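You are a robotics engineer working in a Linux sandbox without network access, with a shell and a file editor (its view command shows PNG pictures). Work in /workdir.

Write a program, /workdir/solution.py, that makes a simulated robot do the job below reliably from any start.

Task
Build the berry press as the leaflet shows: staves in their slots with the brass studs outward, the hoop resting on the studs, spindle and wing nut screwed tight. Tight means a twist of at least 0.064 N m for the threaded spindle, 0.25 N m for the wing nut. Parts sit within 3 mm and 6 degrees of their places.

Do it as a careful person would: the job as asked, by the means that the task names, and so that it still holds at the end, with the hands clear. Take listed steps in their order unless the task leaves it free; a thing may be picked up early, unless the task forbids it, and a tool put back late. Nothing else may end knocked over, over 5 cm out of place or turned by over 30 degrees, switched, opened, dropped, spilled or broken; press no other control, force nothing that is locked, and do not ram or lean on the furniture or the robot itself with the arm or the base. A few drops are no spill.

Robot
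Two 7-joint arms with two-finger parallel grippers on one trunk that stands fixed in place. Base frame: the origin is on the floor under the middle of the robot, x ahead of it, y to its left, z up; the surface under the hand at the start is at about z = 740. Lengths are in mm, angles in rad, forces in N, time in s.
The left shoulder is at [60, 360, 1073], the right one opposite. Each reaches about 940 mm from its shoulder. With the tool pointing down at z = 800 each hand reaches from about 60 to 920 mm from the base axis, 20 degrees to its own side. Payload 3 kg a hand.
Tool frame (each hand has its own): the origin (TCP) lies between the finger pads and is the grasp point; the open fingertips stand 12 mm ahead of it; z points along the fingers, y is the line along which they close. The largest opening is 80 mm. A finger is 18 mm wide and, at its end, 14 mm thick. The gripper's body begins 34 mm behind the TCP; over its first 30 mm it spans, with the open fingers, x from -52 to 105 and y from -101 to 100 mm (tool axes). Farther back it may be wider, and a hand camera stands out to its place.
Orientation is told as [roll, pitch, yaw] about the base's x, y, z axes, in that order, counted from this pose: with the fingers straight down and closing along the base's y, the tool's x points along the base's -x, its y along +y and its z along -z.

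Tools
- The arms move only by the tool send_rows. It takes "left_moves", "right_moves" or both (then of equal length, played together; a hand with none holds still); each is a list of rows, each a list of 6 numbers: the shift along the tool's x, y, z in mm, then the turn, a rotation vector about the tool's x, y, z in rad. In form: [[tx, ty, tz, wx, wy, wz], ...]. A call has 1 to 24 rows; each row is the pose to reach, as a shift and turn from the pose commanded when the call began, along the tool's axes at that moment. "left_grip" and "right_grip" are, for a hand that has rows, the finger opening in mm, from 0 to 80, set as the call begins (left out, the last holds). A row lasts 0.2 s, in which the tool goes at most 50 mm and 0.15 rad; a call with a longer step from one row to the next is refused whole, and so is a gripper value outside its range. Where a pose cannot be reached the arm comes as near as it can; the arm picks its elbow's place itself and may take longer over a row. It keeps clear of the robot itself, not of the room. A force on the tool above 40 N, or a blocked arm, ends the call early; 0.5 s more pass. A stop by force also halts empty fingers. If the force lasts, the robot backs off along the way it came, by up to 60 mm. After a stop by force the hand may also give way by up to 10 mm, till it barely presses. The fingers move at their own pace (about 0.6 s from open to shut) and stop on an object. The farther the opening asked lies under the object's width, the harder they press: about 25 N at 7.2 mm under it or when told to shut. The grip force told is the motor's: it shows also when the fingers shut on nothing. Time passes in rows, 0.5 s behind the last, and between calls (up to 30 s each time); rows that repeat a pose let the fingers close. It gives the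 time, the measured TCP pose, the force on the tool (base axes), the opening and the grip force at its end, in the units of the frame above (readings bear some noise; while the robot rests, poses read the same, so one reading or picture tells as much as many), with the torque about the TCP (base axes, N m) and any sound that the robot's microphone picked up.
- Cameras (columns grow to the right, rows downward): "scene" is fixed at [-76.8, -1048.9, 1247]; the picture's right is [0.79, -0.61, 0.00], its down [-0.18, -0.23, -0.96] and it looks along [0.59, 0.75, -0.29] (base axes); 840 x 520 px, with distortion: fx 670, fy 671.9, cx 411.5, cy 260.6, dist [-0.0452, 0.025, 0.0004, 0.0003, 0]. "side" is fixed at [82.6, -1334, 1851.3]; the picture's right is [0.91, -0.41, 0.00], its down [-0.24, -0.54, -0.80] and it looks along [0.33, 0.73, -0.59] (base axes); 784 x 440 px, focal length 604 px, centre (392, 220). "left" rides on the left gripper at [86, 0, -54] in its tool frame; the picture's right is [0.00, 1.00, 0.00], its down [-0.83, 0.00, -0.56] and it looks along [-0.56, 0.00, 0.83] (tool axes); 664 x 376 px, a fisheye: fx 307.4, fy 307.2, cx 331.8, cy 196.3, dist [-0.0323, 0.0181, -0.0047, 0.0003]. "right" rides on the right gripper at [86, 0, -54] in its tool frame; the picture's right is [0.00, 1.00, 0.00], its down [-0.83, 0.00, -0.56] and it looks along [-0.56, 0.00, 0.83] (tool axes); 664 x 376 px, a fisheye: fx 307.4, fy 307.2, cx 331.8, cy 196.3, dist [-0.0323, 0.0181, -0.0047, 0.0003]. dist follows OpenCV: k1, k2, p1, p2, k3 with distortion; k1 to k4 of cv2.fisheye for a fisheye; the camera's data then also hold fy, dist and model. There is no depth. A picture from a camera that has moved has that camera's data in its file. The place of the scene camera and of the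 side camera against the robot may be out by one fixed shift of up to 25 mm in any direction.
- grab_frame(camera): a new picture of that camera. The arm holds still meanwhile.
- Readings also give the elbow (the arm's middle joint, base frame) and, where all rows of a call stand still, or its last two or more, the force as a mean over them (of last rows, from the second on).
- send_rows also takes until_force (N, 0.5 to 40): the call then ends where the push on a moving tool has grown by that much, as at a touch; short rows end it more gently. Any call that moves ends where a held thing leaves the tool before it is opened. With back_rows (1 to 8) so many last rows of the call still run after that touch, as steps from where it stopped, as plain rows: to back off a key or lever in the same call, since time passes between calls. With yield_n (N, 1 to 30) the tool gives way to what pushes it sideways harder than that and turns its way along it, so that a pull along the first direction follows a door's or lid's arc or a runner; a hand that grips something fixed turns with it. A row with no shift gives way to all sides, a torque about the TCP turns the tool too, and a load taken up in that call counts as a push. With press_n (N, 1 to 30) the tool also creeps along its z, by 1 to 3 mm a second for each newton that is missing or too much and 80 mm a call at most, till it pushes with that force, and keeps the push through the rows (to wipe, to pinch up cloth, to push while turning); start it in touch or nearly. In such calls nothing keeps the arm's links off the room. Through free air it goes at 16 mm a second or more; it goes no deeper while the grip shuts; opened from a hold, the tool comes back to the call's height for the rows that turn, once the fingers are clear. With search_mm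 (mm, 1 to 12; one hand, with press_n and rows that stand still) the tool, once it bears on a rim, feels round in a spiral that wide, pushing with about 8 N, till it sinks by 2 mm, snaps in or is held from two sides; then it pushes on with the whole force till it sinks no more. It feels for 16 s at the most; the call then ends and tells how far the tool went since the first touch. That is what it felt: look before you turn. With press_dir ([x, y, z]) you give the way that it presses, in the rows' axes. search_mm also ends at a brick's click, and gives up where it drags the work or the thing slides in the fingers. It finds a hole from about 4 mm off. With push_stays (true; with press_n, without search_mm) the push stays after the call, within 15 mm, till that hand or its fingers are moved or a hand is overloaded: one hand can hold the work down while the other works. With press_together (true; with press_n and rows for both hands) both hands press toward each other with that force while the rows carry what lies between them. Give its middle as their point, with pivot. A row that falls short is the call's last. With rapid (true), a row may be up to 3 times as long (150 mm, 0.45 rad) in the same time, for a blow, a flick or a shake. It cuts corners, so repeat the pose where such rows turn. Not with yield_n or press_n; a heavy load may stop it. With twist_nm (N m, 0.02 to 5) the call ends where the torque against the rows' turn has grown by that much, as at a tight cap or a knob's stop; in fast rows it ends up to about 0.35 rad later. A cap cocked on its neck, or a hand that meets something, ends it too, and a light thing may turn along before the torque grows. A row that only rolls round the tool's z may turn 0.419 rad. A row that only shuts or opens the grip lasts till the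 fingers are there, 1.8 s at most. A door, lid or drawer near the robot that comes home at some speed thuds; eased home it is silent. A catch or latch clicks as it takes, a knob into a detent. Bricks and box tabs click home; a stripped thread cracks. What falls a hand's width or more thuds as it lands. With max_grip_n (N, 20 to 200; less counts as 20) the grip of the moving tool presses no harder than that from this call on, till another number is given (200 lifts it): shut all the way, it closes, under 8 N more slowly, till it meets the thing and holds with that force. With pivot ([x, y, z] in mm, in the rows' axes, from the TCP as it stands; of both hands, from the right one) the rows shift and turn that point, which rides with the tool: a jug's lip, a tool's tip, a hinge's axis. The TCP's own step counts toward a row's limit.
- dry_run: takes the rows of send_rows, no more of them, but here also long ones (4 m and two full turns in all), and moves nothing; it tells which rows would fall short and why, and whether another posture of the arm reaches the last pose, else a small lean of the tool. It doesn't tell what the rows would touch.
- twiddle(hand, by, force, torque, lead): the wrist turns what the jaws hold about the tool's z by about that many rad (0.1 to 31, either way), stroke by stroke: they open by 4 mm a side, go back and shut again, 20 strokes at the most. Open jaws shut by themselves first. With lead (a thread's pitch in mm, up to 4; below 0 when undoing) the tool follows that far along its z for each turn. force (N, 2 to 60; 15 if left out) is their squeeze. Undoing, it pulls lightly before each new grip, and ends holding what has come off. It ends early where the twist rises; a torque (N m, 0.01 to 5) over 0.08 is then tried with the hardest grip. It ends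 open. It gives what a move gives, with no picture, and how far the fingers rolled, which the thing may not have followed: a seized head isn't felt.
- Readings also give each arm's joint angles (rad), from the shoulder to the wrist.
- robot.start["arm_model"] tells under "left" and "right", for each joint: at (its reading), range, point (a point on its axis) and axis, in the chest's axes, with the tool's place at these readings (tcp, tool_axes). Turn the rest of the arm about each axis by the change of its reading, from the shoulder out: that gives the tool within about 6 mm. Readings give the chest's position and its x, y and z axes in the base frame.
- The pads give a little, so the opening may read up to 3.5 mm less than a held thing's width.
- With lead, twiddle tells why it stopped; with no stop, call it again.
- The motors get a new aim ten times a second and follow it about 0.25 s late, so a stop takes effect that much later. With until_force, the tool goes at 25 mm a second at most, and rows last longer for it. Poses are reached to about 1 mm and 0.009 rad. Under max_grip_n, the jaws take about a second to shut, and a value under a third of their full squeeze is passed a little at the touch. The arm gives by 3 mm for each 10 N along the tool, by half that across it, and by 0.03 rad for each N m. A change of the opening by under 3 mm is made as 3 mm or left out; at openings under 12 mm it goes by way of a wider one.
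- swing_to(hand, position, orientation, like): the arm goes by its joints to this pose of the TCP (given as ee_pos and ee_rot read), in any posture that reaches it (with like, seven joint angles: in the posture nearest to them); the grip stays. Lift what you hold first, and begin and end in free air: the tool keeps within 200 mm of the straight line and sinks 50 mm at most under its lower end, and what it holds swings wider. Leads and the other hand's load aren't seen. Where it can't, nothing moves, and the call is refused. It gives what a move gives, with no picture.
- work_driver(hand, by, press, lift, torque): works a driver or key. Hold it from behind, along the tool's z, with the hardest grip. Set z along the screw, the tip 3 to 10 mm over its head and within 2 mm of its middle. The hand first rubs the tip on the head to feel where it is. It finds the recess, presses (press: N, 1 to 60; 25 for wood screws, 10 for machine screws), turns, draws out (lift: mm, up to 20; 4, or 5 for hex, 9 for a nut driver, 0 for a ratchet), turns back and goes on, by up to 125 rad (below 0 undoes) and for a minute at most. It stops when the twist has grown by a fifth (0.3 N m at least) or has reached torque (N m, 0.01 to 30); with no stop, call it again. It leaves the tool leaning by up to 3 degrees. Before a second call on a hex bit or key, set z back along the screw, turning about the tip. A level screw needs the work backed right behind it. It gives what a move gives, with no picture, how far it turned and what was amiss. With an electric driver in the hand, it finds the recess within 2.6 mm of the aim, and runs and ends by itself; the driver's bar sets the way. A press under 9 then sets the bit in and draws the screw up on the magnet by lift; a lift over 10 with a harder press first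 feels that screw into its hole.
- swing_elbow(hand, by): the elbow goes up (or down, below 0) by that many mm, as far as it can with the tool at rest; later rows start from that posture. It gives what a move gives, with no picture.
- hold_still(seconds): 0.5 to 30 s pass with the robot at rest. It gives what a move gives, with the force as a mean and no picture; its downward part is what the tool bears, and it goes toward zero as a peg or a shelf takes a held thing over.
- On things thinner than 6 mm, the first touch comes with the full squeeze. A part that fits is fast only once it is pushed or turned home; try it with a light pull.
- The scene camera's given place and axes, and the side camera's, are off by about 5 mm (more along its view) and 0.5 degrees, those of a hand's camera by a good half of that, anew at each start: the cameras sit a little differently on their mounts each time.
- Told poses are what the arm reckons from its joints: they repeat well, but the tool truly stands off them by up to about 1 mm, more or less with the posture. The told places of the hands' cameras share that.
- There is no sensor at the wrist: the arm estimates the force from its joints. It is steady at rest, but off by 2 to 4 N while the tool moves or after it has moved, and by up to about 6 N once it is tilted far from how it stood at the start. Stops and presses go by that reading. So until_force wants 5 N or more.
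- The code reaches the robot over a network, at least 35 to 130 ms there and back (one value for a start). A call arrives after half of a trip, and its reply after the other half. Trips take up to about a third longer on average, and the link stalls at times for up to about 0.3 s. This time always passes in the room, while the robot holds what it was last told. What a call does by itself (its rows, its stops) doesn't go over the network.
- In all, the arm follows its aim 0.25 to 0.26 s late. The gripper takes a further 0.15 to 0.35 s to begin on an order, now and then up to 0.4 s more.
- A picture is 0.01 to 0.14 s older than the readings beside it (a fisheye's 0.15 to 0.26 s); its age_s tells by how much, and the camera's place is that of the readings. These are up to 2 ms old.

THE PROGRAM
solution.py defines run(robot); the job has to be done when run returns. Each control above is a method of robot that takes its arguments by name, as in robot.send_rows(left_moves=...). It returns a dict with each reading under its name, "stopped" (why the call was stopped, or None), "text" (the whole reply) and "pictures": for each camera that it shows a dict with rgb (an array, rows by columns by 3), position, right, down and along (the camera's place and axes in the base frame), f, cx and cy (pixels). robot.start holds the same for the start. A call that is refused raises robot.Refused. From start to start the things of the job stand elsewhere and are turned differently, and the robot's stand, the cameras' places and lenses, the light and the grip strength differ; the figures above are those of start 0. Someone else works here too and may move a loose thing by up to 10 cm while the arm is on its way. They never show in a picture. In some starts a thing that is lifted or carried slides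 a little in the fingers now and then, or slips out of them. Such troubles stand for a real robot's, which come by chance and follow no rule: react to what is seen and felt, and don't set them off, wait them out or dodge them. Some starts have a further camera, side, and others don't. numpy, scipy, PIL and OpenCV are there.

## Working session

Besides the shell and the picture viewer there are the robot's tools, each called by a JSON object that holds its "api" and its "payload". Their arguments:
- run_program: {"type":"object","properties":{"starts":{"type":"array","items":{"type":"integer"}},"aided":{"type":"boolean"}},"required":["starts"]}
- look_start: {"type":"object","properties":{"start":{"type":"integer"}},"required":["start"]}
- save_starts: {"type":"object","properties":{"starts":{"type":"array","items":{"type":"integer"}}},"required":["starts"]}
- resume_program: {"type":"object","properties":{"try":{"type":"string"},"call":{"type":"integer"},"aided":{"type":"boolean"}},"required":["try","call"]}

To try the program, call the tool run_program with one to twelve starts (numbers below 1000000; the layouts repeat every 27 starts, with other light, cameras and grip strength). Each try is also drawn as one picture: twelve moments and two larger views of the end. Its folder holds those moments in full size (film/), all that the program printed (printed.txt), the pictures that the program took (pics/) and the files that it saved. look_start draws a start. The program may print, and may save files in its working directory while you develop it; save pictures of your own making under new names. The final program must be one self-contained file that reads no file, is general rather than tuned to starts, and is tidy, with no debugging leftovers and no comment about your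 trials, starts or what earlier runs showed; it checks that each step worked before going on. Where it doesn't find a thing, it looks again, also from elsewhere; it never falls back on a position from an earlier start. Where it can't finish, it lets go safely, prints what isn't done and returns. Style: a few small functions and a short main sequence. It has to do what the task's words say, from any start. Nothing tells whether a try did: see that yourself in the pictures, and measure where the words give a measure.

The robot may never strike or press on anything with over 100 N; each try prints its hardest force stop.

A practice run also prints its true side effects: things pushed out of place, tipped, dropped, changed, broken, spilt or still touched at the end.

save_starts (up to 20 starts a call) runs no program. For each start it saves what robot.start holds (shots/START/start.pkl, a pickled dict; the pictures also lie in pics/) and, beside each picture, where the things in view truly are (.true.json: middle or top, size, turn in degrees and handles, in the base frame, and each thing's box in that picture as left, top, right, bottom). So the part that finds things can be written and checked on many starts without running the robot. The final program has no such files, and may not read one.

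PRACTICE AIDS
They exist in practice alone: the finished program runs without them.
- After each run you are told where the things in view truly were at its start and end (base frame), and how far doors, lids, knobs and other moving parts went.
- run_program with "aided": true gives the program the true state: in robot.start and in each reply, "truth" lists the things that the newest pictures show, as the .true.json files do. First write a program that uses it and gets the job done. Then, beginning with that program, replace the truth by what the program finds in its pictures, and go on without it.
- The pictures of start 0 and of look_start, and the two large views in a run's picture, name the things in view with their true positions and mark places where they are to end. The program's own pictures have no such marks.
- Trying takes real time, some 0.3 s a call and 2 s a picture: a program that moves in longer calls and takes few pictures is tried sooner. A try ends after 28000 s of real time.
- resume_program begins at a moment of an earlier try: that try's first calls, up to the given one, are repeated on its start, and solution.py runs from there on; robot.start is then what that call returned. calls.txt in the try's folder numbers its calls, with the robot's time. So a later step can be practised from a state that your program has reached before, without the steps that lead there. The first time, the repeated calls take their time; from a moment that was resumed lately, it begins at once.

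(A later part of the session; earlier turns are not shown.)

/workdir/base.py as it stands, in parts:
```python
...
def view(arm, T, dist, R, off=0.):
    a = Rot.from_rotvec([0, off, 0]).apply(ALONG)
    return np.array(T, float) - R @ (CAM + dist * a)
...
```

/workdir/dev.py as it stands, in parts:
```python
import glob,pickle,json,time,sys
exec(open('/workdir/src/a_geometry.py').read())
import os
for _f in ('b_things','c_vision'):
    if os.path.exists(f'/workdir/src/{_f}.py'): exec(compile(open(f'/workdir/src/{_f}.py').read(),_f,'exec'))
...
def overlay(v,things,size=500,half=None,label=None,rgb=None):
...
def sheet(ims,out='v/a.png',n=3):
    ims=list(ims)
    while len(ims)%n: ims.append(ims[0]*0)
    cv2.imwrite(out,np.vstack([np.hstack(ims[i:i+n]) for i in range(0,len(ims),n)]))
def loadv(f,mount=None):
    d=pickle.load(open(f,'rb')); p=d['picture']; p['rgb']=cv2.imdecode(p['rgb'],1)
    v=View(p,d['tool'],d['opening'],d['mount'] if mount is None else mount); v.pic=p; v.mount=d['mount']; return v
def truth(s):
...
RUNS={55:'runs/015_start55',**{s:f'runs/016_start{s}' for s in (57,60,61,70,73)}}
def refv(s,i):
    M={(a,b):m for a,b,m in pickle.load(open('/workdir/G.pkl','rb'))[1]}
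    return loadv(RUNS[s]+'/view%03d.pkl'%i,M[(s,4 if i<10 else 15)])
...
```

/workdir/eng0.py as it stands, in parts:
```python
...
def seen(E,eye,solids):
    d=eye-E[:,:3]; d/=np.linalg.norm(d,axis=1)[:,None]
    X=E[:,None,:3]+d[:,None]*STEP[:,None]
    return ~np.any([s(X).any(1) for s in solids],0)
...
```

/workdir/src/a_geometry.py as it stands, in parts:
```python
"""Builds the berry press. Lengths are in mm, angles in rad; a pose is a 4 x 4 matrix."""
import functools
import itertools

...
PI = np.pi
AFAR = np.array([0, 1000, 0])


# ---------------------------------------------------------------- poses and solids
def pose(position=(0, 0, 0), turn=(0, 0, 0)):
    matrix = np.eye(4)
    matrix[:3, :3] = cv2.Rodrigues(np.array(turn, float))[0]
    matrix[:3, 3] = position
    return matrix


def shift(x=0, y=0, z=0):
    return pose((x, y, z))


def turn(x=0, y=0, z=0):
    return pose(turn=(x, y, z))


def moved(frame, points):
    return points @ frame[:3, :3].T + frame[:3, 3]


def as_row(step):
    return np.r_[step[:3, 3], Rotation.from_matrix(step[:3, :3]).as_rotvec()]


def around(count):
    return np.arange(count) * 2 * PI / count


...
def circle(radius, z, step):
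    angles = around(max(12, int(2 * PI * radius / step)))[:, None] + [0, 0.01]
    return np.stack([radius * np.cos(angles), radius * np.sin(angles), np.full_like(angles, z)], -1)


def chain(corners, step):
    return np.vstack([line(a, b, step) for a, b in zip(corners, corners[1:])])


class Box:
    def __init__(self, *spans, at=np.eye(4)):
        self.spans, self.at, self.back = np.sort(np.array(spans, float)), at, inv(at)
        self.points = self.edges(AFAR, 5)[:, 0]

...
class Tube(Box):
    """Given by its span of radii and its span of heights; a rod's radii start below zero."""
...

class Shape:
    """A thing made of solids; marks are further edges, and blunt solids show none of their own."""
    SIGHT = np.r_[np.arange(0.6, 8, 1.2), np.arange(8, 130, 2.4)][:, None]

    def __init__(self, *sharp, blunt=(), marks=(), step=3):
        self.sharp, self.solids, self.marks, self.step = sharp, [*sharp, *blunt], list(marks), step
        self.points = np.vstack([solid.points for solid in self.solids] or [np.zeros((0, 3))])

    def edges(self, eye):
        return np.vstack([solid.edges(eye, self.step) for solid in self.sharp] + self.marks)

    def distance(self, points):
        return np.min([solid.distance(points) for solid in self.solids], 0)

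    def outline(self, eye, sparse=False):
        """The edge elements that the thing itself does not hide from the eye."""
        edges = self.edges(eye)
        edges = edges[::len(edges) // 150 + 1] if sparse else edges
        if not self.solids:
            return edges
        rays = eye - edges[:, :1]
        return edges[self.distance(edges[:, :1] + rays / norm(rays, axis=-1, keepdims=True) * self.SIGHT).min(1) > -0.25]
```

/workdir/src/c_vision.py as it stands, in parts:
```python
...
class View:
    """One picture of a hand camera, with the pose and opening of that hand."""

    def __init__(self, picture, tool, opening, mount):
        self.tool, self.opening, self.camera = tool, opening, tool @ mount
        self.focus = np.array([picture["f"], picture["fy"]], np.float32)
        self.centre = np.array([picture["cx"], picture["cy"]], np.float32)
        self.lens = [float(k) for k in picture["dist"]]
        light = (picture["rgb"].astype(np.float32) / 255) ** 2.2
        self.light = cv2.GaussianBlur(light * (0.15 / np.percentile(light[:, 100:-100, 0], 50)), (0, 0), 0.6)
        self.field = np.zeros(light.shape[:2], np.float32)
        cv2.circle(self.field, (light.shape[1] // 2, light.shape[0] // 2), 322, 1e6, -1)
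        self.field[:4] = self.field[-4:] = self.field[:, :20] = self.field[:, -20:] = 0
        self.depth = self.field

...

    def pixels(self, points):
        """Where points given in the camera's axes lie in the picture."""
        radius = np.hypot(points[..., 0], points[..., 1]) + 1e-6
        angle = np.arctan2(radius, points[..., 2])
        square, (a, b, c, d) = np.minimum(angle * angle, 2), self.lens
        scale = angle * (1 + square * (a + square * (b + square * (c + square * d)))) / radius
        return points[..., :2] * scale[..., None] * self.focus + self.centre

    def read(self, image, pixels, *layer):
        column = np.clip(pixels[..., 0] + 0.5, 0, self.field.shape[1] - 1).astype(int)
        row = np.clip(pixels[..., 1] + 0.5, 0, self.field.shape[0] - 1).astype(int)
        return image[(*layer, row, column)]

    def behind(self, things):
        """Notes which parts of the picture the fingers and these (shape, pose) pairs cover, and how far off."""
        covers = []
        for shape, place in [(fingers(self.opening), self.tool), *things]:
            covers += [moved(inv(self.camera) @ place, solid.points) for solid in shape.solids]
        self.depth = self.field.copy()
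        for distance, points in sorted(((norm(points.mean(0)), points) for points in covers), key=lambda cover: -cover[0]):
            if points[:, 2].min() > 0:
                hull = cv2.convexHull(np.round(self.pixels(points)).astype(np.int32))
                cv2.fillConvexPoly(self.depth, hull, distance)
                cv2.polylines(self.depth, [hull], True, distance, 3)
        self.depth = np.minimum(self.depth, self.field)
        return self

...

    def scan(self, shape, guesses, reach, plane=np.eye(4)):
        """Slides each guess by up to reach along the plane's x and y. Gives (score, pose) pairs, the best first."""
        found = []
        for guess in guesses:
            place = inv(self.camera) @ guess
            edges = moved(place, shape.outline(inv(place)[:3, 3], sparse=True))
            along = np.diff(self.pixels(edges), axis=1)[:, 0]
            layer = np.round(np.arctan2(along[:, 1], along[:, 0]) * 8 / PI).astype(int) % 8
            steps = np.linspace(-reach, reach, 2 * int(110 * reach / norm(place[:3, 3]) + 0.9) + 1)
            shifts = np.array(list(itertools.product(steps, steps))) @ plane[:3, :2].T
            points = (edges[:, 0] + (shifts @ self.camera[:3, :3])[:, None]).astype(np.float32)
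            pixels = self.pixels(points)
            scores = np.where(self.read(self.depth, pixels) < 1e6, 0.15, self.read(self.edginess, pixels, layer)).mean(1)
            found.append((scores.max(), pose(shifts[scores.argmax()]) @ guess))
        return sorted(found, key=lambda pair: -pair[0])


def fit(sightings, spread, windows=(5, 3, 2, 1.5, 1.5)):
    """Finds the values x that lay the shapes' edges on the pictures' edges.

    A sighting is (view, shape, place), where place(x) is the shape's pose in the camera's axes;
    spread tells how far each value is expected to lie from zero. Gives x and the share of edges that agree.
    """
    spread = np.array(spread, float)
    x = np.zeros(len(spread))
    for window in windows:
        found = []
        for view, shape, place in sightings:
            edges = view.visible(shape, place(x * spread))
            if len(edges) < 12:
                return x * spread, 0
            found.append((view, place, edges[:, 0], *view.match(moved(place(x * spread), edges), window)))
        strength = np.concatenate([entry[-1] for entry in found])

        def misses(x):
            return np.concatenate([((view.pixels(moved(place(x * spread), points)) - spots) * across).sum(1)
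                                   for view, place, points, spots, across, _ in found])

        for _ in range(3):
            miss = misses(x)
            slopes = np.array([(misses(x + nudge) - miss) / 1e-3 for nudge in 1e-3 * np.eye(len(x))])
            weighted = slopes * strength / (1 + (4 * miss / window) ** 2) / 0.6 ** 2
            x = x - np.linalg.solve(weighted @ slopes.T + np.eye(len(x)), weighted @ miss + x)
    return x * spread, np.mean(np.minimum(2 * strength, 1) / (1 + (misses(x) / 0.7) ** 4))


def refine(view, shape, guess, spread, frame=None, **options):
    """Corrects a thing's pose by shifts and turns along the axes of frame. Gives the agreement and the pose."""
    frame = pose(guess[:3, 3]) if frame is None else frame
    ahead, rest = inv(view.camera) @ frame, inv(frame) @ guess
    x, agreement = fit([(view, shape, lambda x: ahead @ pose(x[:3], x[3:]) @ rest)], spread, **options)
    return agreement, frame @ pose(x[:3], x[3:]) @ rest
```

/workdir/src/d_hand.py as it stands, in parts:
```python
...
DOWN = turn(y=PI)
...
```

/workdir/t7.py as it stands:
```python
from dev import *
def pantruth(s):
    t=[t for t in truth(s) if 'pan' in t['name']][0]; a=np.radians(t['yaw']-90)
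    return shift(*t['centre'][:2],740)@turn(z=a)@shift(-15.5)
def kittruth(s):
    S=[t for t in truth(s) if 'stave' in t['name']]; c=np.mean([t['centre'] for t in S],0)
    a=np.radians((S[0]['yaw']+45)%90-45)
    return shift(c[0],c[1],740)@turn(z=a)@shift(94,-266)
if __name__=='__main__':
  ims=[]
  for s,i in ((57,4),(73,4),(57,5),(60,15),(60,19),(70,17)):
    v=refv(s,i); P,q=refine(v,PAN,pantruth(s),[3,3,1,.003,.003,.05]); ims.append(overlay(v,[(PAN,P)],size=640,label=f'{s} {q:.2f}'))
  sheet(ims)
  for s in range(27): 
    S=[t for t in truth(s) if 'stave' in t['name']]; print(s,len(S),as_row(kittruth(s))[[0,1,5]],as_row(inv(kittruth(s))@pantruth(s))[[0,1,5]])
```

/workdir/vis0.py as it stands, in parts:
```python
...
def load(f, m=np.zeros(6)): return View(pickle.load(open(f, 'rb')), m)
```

```bash
cd /workdir; cat > src/b_things.py <<'E'
# ---------------------------------------------------------------- the kit and the gripper

Grip = collections.namedtuple("Grip", "tool width cost")
Kind = collections.namedtuple("Kind", "name shape colour rests grips twins")


def rod(radius, bottom, top, at=STILL):
    return Tube((-radius, radius), (bottom, top), at=at)


def spun(count, *places, span=2 * PI):
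    return [turn(z=span * k / count) @ place for place in places or [STILL] for k in range(count)]


def grips(width, places, leans):
    """Tool poses in a thing's axes; leans maps each lean (above zero the camera rises) to its cost."""
    return [Grip(place @ turn(y=lean) @ DOWN, width, cost) for place in places for lean, cost in leans.items()]


def lying(height, middle, tip=turn(y=PI / 2)):
    return shift(z=height) @ tip @ shift(z=-middle)


def both_sides(opening):
    return [np.diag([1, side, 1, 1]) @ shift(y=opening / 2) for side in (1, -1)]


@functools.cache
def fingers(opening):
    blocks = ((-9, 9), (0, 14), (-7, 11)), ((-10, 10), (5, 18), (-16, -6)), ((-11, 11), (5, 27), (-40, -16))
    return Shape(blunt=[Box(*spans, at=side) for spans in blocks for side in both_sides(opening)])


@functools.cache
def gripper(opening):
    return Shape(blunt=[*fingers(opening).solids, Box((-22, 22), (-103, 103), (-60, -34)), Box((-32, 32), (-103, 103), (-105, -60)),
                        Box((-52, -22), (-22, 22), (-84, -44)), Box((72, 112), (-16, 16), (-85, -45)),
                        Box((30, 75), (-8, 8), (-105, -68)), rod(48, -260, -105)])


def pads(opening):
    rims = [(8.8, 2, 9.23), (8.85, 9.54, 9.23), (9.7, 9.25, -5.37)], [(7.7, 9.03, -5.6), (-6.65, 7.47, -7.25), (-6.9, 2, -7)]
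    return Shape(marks=[moved(shift(y=0.27) @ side, chain(rim, 1.1)) for rim in rims for side in both_sides(opening)])


GREY, OAK, DARK, BRASS, RED = (1, 1, 1.14, 0.08), (1.35, 1, 0.73, 0.1), (1.35, 1, 0.92, 0.12), (1.2, 1, 0.58, 0.17), (2.7, 1, 1.05, 0.2)
UPRIGHT = {0: 0, 0.25: 1, -0.25: 1, 0.5: 2, -0.5: 2}
ROUND = spun(16)
FLIP = shift(z=56) @ turn(y=PI)

BENCH = Shape(*[Box((-149, 149), (126 * s, 404 * s), (0, 10)) for s in (1, -1)],
              *[Box((x - 16, x + 16), (135, 395), (10, 20)) for x in (-120, -60)],
              Tube((7.5, 16), (10, 34), at=shift(105, -360)), rod(5, 10, 24, shift(12, -365)),
              Box((-124, -61), (-372, -354), (10, 19.3)), step=6)
TABLE_AND_LEAFLET = Shape(blunt=[Box((-400, 400), (-700, 700), (-50, 0)),
                                 Box((0, 80), (-160, 330), (0, 300), at=shift(245) @ turn(y=0.35))])
TABLE_EDGE = -200
RACK = [shift(x, y, 10) @ turn(z=PI) for x in (-121, -61) for y in range(161, 370, 52)]
SOCKET = shift(105, -360, 10)

SLOTS = spun(10, turn(z=PI / 10) @ shift(51.17, 0, 34))
SLOT_RIM = chain([(-5.48, -13.1, 18.2), (5.48, -13.1, 18.2), (5.48, 13.1, 18.2), (-5.48, 13.1, 18.2), (-5.48, -13.1, 18.2)], 4)
SPOUT = rod(6, 0, 30, shift(86, 0, 33) @ turn(y=PI / 2 + 0.2))
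PAN = Kind("pan", Shape(
    blunt=[Tube((82.2, 86), (20, 54)), Tube((41.7, 62.1), (20, 52.2)), rod(86, 20, 33.4), rod(68, 0, 20), SPOUT],
    marks=[circle(r, z, 5) for r, z in ((86, 54), (82.2, 54), (62.1, 52.2), (41.7, 52.2), (6.6, 33.4))]
    + [moved(slot, SLOT_RIM) for slot in SLOTS]),
    None, [STILL], grips(4, spun(24, shift(84, 0, 53) @ turn(z=PI / 2), shift(84, 0, 53) @ turn(z=-PI / 2)), UPRIGHT), [STILL])
SPINDLE = Kind("spindle", Shape(rod(6, 0, 168), step=2), GREY, [STILL, *spun(32, lying(6, 84), span=PI)],
               grips(12, spun(16, shift(z=155)), UPRIGHT), ROUND)
STRAINER = Kind("strainer disc", Shape(Tube((6.7, 40.5), (0, 2.8)), Tube((6.7, 11), (2.8, 22)), step=2), GREY, [STILL],
                grips(22, spun(16, shift(z=18.5)), {0.8: 0, 0.65: 3, 0.3: 5, 0: 4}), ROUND)
SPRING = Kind("spring", Shape(Tube((7.3, 11.3), (0, 56)), texture=[circle(11.3, z, 4) for z in range(8, 50, 8)], step=1.5), GREY,
              [STILL, *spun(14, lying(11.3, 28), span=PI)],
              grips(23, spun(16, shift(z=44)), {0.8: 0, 0: 2})
              + grips(23, [end @ side @ shift(4, 0, 34) for end in (STILL, FLIP) for side in spun(2)], {1.15: 3})
              + grips(23, [end @ side @ shift(-4, 0, 34) for end in (STILL, FLIP) for side in spun(2)], {-1.05: 3, -0.8: 3}),
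              ROUND + spun(16, FLIP))
STAVE = Kind("stave", Shape(Box((-5, 5), (-12.5, 12.5), (0, 100)), rod(4, 5, 13, shift(z=75) @ turn(y=PI / 2))), OAK,
             spun(16), grips(25, [shift(z=99) @ turn(z=PI)], {0: 0}), [STILL])
HOOP = Kind("hoop", Shape(Tube((59.5, 62), (0, 16)), *[Box((-5, 5), (62 * s, 83 * s), (0, 16)) for s in (1, -1)], step=4), None,
            spun(12, span=PI), grips(10, spun(2, shift(0, 74, 14) @ turn(z=-PI / 2)), {0: 0}), spun(2))
PLATE = Kind("pressure plate", Shape(Tube((6.8, 44.3), (0, 14)), Tube((6.8, 12), (14, 30)), step=2), OAK, [STILL],
             grips(24, spun(16, shift(z=27.5)), UPRIGHT), ROUND)
SPACER = Kind("spacer", Shape(Tube((7.4, 23), (0, 16)), step=2), DARK, [STILL],
              grips(46, spun(16, shift(z=14)), UPRIGHT), ROUND)
WASHER = Kind("washer", Shape(Tube((7.2, 15), (0, 4)), step=1.5), BRASS, [STILL],
              grips(30, spun(16, shift(z=6)), {0: 0}), ROUND)
NUT = Kind("wing nut", Shape(Tube((6.3, 12), (0, 20)), *[Box((11.4 * s, 27 * s), (-3.6, 3.6), (5.6, 25)) for s in (1, -1)], step=1.5),
           RED, spun(10, span=PI) + spun(20, lying(12, 12, turn(x=PI / 2))),
           grips(24, spun(2, shift(z=15)), {0: 0}), ROUND)
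E
python3 - <<'E'
s=open('/workdir/src/a_geometry.py').read()
s=s.replace("import functools\n","import collections\nimport functools\n")
s=s.replace("AFAR = np.array([0, 1000, 0])","AFAR = np.array([0, 1000, 0])\nSTILL = np.eye(4)\nDOWN = np.diag([-1.0, 1, -1, 1])")
s=s.replace("at=np.eye(4)","at=STILL")
a=s.index("class Shape:")
s=s[:a]+'''class Shape:
    """A thing made of solids. Blunt solids show no edges, marks are further edges, texture serves the rough search only."""
    SIGHT = np.r_[np.arange(0.6, 8, 1.2), np.arange(8, 130, 2.4)][:, None]

    def __init__(self, *sharp, blunt=(), marks=(), texture=(), step=3):
        self.sharp, self.solids, self.marks, self.texture, self.step = sharp, [*sharp, *blunt], list(marks), list(texture), step
        self.points = np.vstack([solid.points for solid in self.solids] or [mark[:, 0] for mark in marks])
        self.middle = (self.points.min(0) + self.points.max(0)) / 2

    @functools.cached_property
    def core(self):
        """Some points well inside the thing."""
        points = np.random.default_rng(0).uniform(self.points.min(0), self.points.max(0), (9000, 3))
        return points[self.distance(points) < -1][:50]

    def distance(self, points):
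        return np.min([solid.distance(points) for solid in self.solids], 0)

    def outline(self, eye, rough=False):
        """The edge elements that the thing itself does not hide from the eye."""
        edges = np.vstack([solid.edges(eye, self.step) for solid in self.sharp] + self.marks + self.texture * rough)
        edges = edges[::len(edges) // 200 + 1] if rough else edges
        if not self.solids:
            return edges
        rays = eye - edges[:, :1]
        return edges[self.distance(edges[:, :1] + rays / norm(rays, axis=-1, keepdims=True) * self.SIGHT).min(1) > -0.25]


def gap(shape, place, obstacles):
    """The least distance between a shape and any of the (shape, pose) pairs."""
    return min([min(other.distance(moved(inv(at) @ place, shape.points)).min(),
                    shape.distance(moved(inv(place) @ at, other.points)).min()) for other, at in obstacles] + [100])


'''
open('/workdir/src/a_geometry.py','w').write(s)
E
```

```text
(no output)
```

```bash
cd /workdir; python3 - <<'E'
s=open('/workdir/src/c_vision.py').read()
s=s.replace('''    def __init__(self, picture, tool, opening, mount):
        self.tool, self.opening, self.camera = tool, opening, tool @ mount
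''','''    def __init__(self, picture, tool, opening, mount, tint):
        self.tool, self.opening, self.camera, self.tint = tool, round(opening), tool @ mount, tint
''')
s=s.replace('''    def pixels(self, points):''','''    @functools.lru_cache(4)
    def likeness(self, colour):
        """How near each pixel's hue is to a colour, which is told against the boards' own and with a tolerance."""
        if colour is None:
            return np.ones_like(self.field)
        shade = np.sqrt(cv2.GaussianBlur(self.light, (0, 0), 1) / self.tint + 1e-5)
        angle = np.arccos(np.minimum(shade @ colour[:3] / norm(shade, axis=2) / norm(colour[:3]), 1))
        return (1 / (1 + (angle / colour[3] / 1.4) ** 4)).astype(np.float32)

    def pixels(self, points):''')
s=s.replace('''    def behind(self, things):
        """Notes which parts of the picture the fingers and these (shape, pose) pairs cover, and how far off."""''','''    def at(self, image, points):
        return self.read(image, self.pixels(moved(inv(self.camera), points)))

    def behind(self, things, lead=0):
        """Notes which parts of the picture the fingers and these (shape, pose) pairs cover, and from how far on."""''')
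s=s.replace("((norm(points.mean(0)), points) for","((norm(points.mean(0)) - lead, points) for")
a=s.index("    def scan("); b=s.index("def fit(")
s=s[:a]+'''    def scan(self, shape, guesses, reach, colour=None, axes=STILL):
        """Slides each guess by up to reach along the x and y of axes. Gives (score, pose) pairs, the best first."""
        found = []
        for guess in guesses:
            place = inv(self.camera) @ guess
            edges = moved(place, shape.outline(inv(place)[:3, 3], rough=True))
            along = np.diff(self.pixels(edges), axis=1)[:, 0]
            layer = np.round(np.arctan2(along[:, 1], along[:, 0]) * 8 / PI).astype(int) % 8
            steps = np.linspace(-reach, reach, 2 * int(110 * reach / norm(moved(place, shape.middle)) + 0.9) + 1)
            shifts = np.array(list(itertools.product(steps, steps))) @ axes[:3, :2].T
            slid = (shifts @ self.camera[:3, :3])[:, None]
            pixels = self.pixels((edges[:, 0] + slid).astype(np.float32))
            shown = self.read(self.depth, pixels) > norm(edges[:, 0], axis=1)
            scores = np.where(shown, self.read(self.edginess, pixels, layer), 0.15).mean(1)
            if colour:
                scores *= np.minimum(1, 0.2 + self.read(self.likeness(colour), self.pixels(moved(place, shape.core) + slid)).mean(1))
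            found.append((scores.max(), pose(shifts[scores.argmax()]) @ guess))
        return sorted(found, key=lambda pair: -pair[0])

    def settle(self, kind, guesses, reach, spread, axes=STILL):
        """Finds a thing near one of the guesses; spread tells how far it may shift and turn along the axes."""
        score, guess = self.scan(kind.shape, guesses, reach, kind.colour, axes)[0]
        frame = axes.copy()
        frame[:3, 3] = moved(guess, kind.shape.middle)
        return Sighting(score, *refine(self, kind.shape, guess, spread, frame))


Sighting = collections.namedtuple("Sighting", "score agreement place")


'''+s[b:]
s=s.replace("windows=(5, 3, 2, 1.5, 1.5)","windows=(4, 2.5, 1.5, 1.5)")
s=s.replace('''def refine(view, shape, guess, spread, frame=None, **options):''','''def refine(view, shape, guess, spread, frame, **options):''').replace("    frame = pose(guess[:3, 3]) if frame is None else frame\n","")
open('/workdir/src/c_vision.py','w').write(s)
s=open('/workdir/src/b_things.py').read()
s=s.replace("grips(4, spun(24, shift(84, 0, 53) @ turn(z=PI / 2), shift(84, 0, 53) @ turn(z=-PI / 2)), UPRIGHT)","grips(4, spun(24, *[shift(84, 0, 54) @ turn(z=s * PI / 2) for s in (1, -1)]), {0: 0})")
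open('/workdir/src/b_things.py','w').write(s)
s=open('/workdir/dev.py').read()
s=s.replace("('b_things','c_vision')","('b_things','c_vision','d_hand','e_scene','f_plan','g_work')").replace("if mount is None else mount);","if mount is None else mount,d.get('tint',np.ones(3)));")
open('/workdir/dev.py','w').write(s)
E
cat > src/d_hand.py <<'E'
# ---------------------------------------------------------------- the hands

def swing_and_yaw(tool):
    """Splits an orientation into its lean from straight down and its turn about the vertical."""
    axis = np.cross([0, 0, -1], tool[:3, 2])
    swing = unit(axis) * np.arctan2(norm(axis), -tool[2, 2])
    upright = inv(pose(turn=swing)) @ tool @ DOWN
    return swing, np.arctan2(upright[1, 0], upright[0, 0])


def at_height(tool, z):
    return shift(z=z - tool[2, 3]) @ tool


class Hand:
    REACH, FLANGE, OFFSET, LIMB = 715, 207, 88, 385

    def __init__(self, robot, side):
        self.robot, self.side, self.sign = robot, side, 1 if side == "left" else -1
        self.read(robot.start)
        self.aim, self.tint = self.tool, np.ones(3)
        self.shoulder = np.add(robot.start["chest position"], robot.start["arm_model"][side]["point"][0])
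        self.home = pose(self.shoulder + (440, 120 * self.sign, -20)) @ DOWN
        picture = robot.start["pictures"][side]
        axes = Rotation.from_matrix(np.transpose([picture[axis] for axis in ("right", "down", "along")]))
        self.mount = inv(self.tool) @ pose(picture["position"], axes.as_rotvec())

    def read(self, reply):
        axes = Rotation.from_euler("xyz", reply[self.side + "_ee_rot"])
        self.tool = pose(reply[self.side + "_ee_pos"], axes.as_rotvec()) @ DOWN
        self.opening = reply[self.side + "_width"]
        return reply

    def posture(self, tool):
        """For a pose of the tool: the wrist's place, how well it is bent, and the last joint's turn from mid range."""
        flange = tool[:3, 3] - self.FLANGE * tool[:3, 2]
        half = (self.shoulder - flange) / 2
        elbow = half + (0, 0, np.sqrt(max(0, self.LIMB ** 2 - half @ half)))
        inward, forearm = unit(half @ tool[:3, :2]), unit(elbow) @ tool[:3, :2]
        wound = (np.arctan2(forearm[1], forearm[0]) + self.sign * PI / 4 + PI) % (2 * PI) - PI
        return flange + self.OFFSET * tool[:3, :2] @ inward, forearm @ inward, wound

    def strain(self, tool):
        """What a pose of the tool costs the arm: near zero if easy, infinite if out of reach."""
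        wrist, bend, wound = self.posture(tool)
        stretch = norm(wrist - self.shoulder)
        if stretch > self.REACH or bend < 0.05 or tool[2, 2] > -0.3:
            return np.inf
        return (max(0, stretch - 670) / 22) ** 2 + (max(0, 0.5 - bend) / 0.25) ** 2 + 0.1 * wound ** 2 + (wound / 2.4) ** 6

    def path(self, start, target, pace=45):
        """Poses along the straight line, one for each row, turning the way that the wrist allows."""
        (swing, yaw), (end_swing, end_yaw) = swing_and_yaw(start), swing_and_yaw(target)
        spin = (end_yaw - yaw + PI) % (2 * PI) - PI
        if abs(spin) > 0.3:
            spin += 2 * PI * np.round((self.posture(target)[2] - self.posture(start)[2] - spin) / (2 * PI))
        way = target[:3, 3] - start[:3, 3]
        count = int(max(norm(way) / pace, (abs(spin) + norm(end_swing - swing)) / 0.145)) + 1
        return [pose(start[:3, 3] + way * share, swing + (end_swing - swing) * share) @ turn(z=yaw + spin * share) @ DOWN
                for share in np.arange(1, count + 1) / count]

    def send(self, poses, grip=None, **options):
        """Runs through the poses, one row each. Tells why that was cut short, if it was."""
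        if grip is not None:
            options[self.side + "_grip"] = float(np.clip(grip, 0, 80))
        for first in range(0, len(poses), 24):
            rows = poses[first:first + 24]
            options[self.side + "_moves"] = [as_row(inv(self.aim) @ row).tolist() for row in rows]
            stopped = self.read(self.robot.send_rows(**options))["stopped"]
            lag = as_row(inv(rows[-1]) @ self.tool)
            self.aim = self.tool if stopped or norm(lag[:3]) > 2.5 or norm(lag[3:]) > 0.025 else rows[-1]
            if stopped:
                return stopped

    def move(self, *targets, pace=45, **options):
        """Goes to the poses along straight lines, coming to rest at each corner."""
        rows = []
        for start, target in zip((self.aim, *targets), targets):
            rows += rows[-1:] + self.path(start, target, pace)
        return self.send(rows, **options)

    def steer(self, target, point):
        """Goes to a pose so exactly that a point given in the tool's axes is off by a few tenths at most."""
        self.move(target, target, pace=10)
        for gain in (1, 0.8, 0.7, 0.7, 0.7):
            miss = moved(target, point) - moved(self.tool, point)
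            if norm(miss[:2]) < 0.3:
                break
            aim = pose(gain * np.clip(miss, -2, 2)) @ self.aim
            self.send([shift(z=6) @ aim, aim, aim, aim])

    def set_fingers(self, opening):
        self.send([self.aim], grip=opening)
        self.read(self.robot.hold_still(seconds=0.5))

    def look(self):
        self.read(self.robot.hold_still(seconds=0.5))
        picture = self.robot.grab_frame(camera=self.side)["pictures"][self.side]
        return View(picture, self.tool, self.opening, self.mount, self.tint)


E
cat > src/e_scene.py <<'E'
# ---------------------------------------------------------------- where things are

LOOSE = (3, 3, 4, 0.08, 0.08, 0.1)
LEVEL = (2, 2, 1, 0.002, 0.002, 0.02)


class Stuck(Exception):
    pass


class Thing:
    def __init__(self, kind, place=None):
        self.kind, self.place = kind, place


def wobbles(kind, place):
    """A pose, and the same tipped and turned a little about the thing's middle."""
    middle = pose(moved(place, kind.shape.middle))
    tips = [STILL] + [turn(0.2 * np.cos(a), 0.2 * np.sin(a)) for a in around(8)]
    turns = (0, -0.1, 0.1) if len(kind.rests) > 1 else (0,)
    return [middle @ tip @ turn(z=angle) @ inv(middle) @ place for tip in tips for angle in turns]


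def unrolled(kind, place):
    """A round thing that lies on its side, told with its y level."""
    if kind not in (SPRING, SPINDLE) or abs(place[2, 2]) > 0.7:
        return place
    return place @ turn(z=np.arctan2(-place[2, 1], -place[2, 0]))


class Scene:
    def __init__(self, robot):
        self.hands = Hand(robot, "left"), Hand(robot, "right")
        self.bench, self.pan = None, Thing(PAN)
        self.things = [self.pan]

    def add(self, kind, place=None):
        self.things.append(Thing(kind, place))
        return self.things[-1]

    def besides(self, *left_out):
        return [(thing.kind.shape, thing.place) for thing in self.things if thing not in left_out and thing.place is not None]

    def grounded(self, view, kind, place):
        """Slides a guess along the line of sight onto whatever part of the bench lies under it."""
        middle = moved(place, kind.shape.middle)
        ray = middle - view.camera[:3, 3]
        for height in (19.3, 10, 0):
            step = ray * (height - 5) / ray[2]
            if BENCH.distance(np.r_[moved(inv(self.bench), middle + step)[:2], height - 1]) < 0:
                break
        return pose(step) @ place

    def search(self, view, thing):
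        """Seeks a thing all over the part of the table that the picture shows well."""
        kind = thing.kind
        view.behind(self.besides(thing), lead=60)
        likely = cv2.dilate(view.likeness(kind.colour) * (view.depth == view.field.max()), np.ones((90, 90))) * (view.field > 0)
        spots = [self.bench @ shift(x, y, 5) for x in range(TABLE_EDGE + 10, 200, 64) for y in range(-576, 577, 64)]
        spots = [spot for spot in spots if norm((spot - view.camera)[:3, 3]) < 480 and view.at(likely, spot[:3, 3]) > 0.6]
        guesses = view.scan(kind.shape, [spot @ rest for spot in spots for rest in kind.rests], 32, kind.colour)[:5]
        found = [view.settle(kind, wobbles(kind, self.grounded(view, kind, guess)), 7, LOOSE) for _, guess in guesses]
        return max(found, key=lambda seen: seen.score * seen.agreement, default=Sighting(0, 0, None))


E
python3 - <<'E'
s=open('/workdir/src/a_geometry.py').read()
s=s.replace('''def as_row(step):''','''def unit(vector):
    return vector / (norm(vector) + 1e-9)


def as_row(step):''')
open('/workdir/src/a_geometry.py','w').write(s)
E
cat > t13.py <<'E'
from t7 import *
K=pickle.load(open('K.pkl','rb')); ALL=pickle.load(open('ALL.pkl','rb'))
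def tint(v,K): 
    c=v.at(v.light,moved(K,BENCH.core))[v.at(v.field,moved(K,BENCH.core))>0]; return np.exp(np.median(np.log(c/c[:,1:2]),0))
def mkscene(s):
    sc=Scene.__new__(Scene); sc.bench=K[s]@shift(-1.15); sc.pan=Thing(PAN,pantruth(s)); sc.things=[sc.pan]; sc.add(SPINDLE,sc.bench@SOCKET)
    for r in RACK: sc.add(STAVE,sc.bench@r)
    return sc
if __name__=='__main__':
  ims=[]
  for s in RUNS:
    for i in (11,12,14,10):
        v=refv(s,i); v.tint=tint(refv(s,10),K[s]); sc=mkscene(s); out=[]
        for kind in (PLATE,STRAINER,SPACER,SPACER,WASHER,NUT,SPRING):
            th=sc.add(kind); t=time.time(); r=sc.search(v,th)
            if r.place is None: out.append('   none    '); ims.append(np.zeros((110,110,3),np.uint8)); continue
            m=moved(r.place,kind.shape.middle); e=min([norm(moved(T,kind.shape.middle)-m) for n,T in ALL[s].items() if n[:5] in kind.name+' nut'[:0] or (n=='nut' and kind is NUT)]+[99])
            out.append(f'{r.score:.2f} {r.agreement:.2f} {"ok" if e<25 else "XX"} {time.time()-t:.0f}s'); ims.append(overlay(v,[(kind.shape,r.place)],size=110,label=f'{r.score:.2f} {r.agreement:.2f}'))
            if r.score>.5 and r.agreement>.5: th.place=r.place
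        print(s,i,' | '.join(out),flush=True)
  sheet(ims,n=14)
E
python3 t13.py
```

```text
55 11 0.75 0.88 ok 1s | 0.74 0.80 ok 1s | 0.74 0.93 ok 0s | 0.62 0.78 ok 0s | 0.75 0.71 ok 1s | 0.58 0.80 ok 4s | 0.68 0.82 ok 5s
55 12 0.75 0.87 ok 1s | 0.74 0.86 ok 1s | 0.72 0.90 ok 0s | 0.68 0.89 ok 0s | 0.52 0.82 ok 0s | 0.23 0.55 XX 3s | 0.34 0.60 XX 5s
55 14 0.75 0.90 ok 1s | 0.73 0.81 ok 1s | 0.74 0.92 ok 1s | 0.59 0.78 ok 1s | 0.74 0.76 ok 1s | 0.56 0.78 ok 4s | 0.67 0.82 ok 5s
55 10 0.74 0.87 ok 1s | 0.72 0.80 ok 1s | 0.75 0.93 ok 1s | 0.64 0.60 ok 1s | 0.50 0.77 ok 1s | 0.61 0.82 ok 4s | 0.67 0.79 ok 5s
57 11 0.76 0.89 ok 1s | 0.74 0.84 ok 1s | 0.76 0.93 ok 0s | 0.62 0.81 ok 0s | 0.75 0.86 ok 0s | 0.62 0.67 ok 3s | 0.61 0.84 ok 5s
57 12 0.74 0.89 ok 1s | 0.73 0.82 ok 1s | 0.75 0.91 ok 1s | 0.35 0.45 XX 0s | 0.77 0.86 ok 1s | 0.26 0.56 XX 4s | 0.61 0.79 ok 4s
57 14 0.73 0.91 ok 1s | 0.74 0.83 ok 1s | 0.76 0.92 ok 0s | 0.67 0.89 ok 0s | 0.76 0.73 ok 0s | 0.34 0.44 ok 2s | 0.58 0.77 ok 4s
57 10 0.74 0.87 ok 1s | 0.71 0.80 ok 1s | 0.74 0.94 ok 0s | 0.71 0.66 ok 0s | 0.74 0.78 ok 0s | 0.56 0.76 ok 3s | 0.61 0.82 ok 4s
60 11 0.73 0.90 ok 1s | 0.73 0.81 ok 1s | 0.75 0.93 ok 0s | 0.73 0.94 ok 0s | 0.74 0.78 ok 0s | 0.55 0.65 XX 3s | 0.45 0.64 XX 5s
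60 12 0.75 0.87 ok 1s | 0.74 0.85 ok 1s | 0.75 0.91 ok 0s | 0.70 0.92 ok 0s | 0.77 0.77 ok 0s | 0.24 0.47 XX 2s | 0.40 0.47 XX 4s
60 14 0.73 0.88 ok 1s | 0.72 0.81 ok 0s | 0.76 0.93 ok 0s | 0.69 0.89 ok 0s | 0.78 0.71 ok 0s | 0.49 0.53 XX 2s | 0.46 0.73 XX 3s
60 10 0.75 0.84 ok 1s | 0.71 0.78 ok 0s | 0.74 0.95 ok 0s | 0.37 0.60 XX 0s | 0.74 0.73 ok 0s | 0.44 0.62 XX 3s | 0.52 0.75 XX 3s
61 11 0.74 0.92 ok 1s | 0.36 0.38 XX 1s | 0.76 0.92 ok 0s | 0.66 0.82 ok 0s | 0.75 0.72 ok 0s | 0.57 0.64 ok 3s | 0.54 0.81 ok 4s
61 12 0.74 0.88 ok 1s | 0.59 0.53 ok 1s | 0.66 0.86 ok 0s | 0.76 0.75 ok 0s | 0.77 0.76 ok 0s | 0.26 0.53 XX 3s | 0.48 0.65 ok 4s
61 14 0.73 0.91 ok 1s | 0.50 0.64 ok 1s | 0.75 0.90 ok 0s | 0.67 0.81 ok 0s | 0.77 0.72 ok 0s | 0.59 0.82 ok 3s | 0.48 0.82 XX 4s
61 10 0.75 0.85 ok 1s | 0.57 0.57 ok 1s | 0.77 0.95 ok 0s | 0.35 0.57 XX 0s | 0.33 0.62 XX 0s | 0.58 0.80 ok 6s | 0.43 0.83 XX 3s
70 11 0.78 0.90 ok 1s | 0.72 0.82 ok 0s | 0.75 0.95 ok 0s | 0.76 0.93 ok 0s | 0.74 0.81 ok 0s | 0.61 0.83 ok 4s | 0.43 0.70 XX 4s
70 12 0.77 0.91 ok 1s | 0.72 0.86 ok 1s | 0.76 0.89 ok 0s | 0.30 0.73 XX 0s | 0.73 0.77 ok 0s | 0.61 0.86 ok 4s | 0.60 0.74 ok 5s
70 14 0.74 0.92 ok 1s | 0.74 0.81 ok 1s | 0.78 0.95 ok 1s | 0.77 0.96 ok 0s | 0.78 0.71 ok 0s | 0.66 0.83 ok 3s | 0.48 0.73 XX 4s
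70 10 0.76 0.87 ok 1s | 0.71 0.82 ok 1s | 0.75 0.96 ok 0s | 0.76 0.77 ok 0s | 0.72 0.82 ok 0s | 0.42 0.79 ok 5s | 0.45 0.93 XX 5s
73 11 0.74 0.54 ok 1s | 0.43 0.53 ok 1s | 0.77 0.90 ok 0s | 0.75 0.92 ok 0s | 0.75 0.79 ok 0s | 0.62 0.76 ok 4s | 0.59 0.89 ok 4s
73 12 0.23 0.34 XX 1s | 0.68 0.76 ok 1s | 0.77 0.91 ok 0s | 0.78 0.76 ok 0s | 0.75 0.75 ok 0s | 0.21 0.47 XX 1s | 0.65 0.74 ok 4s
73 14 0.68 0.81 ok 1s | 0.41 0.44 ok 1s | 0.76 0.94 ok 1s | 0.76 0.90 ok 0s | 0.79 0.72 ok 1s |    none     | 0.61 0.84 ok 5s
73 10 0.65 0.81 ok 1s | 0.39 0.40 XX 1s | 0.74 0.95 ok 1s | 0.75 0.93 ok 0s | 0.73 0.76 ok 1s | 0.49 0.73 ok 6s | 0.66 0.90 ok 4s
```

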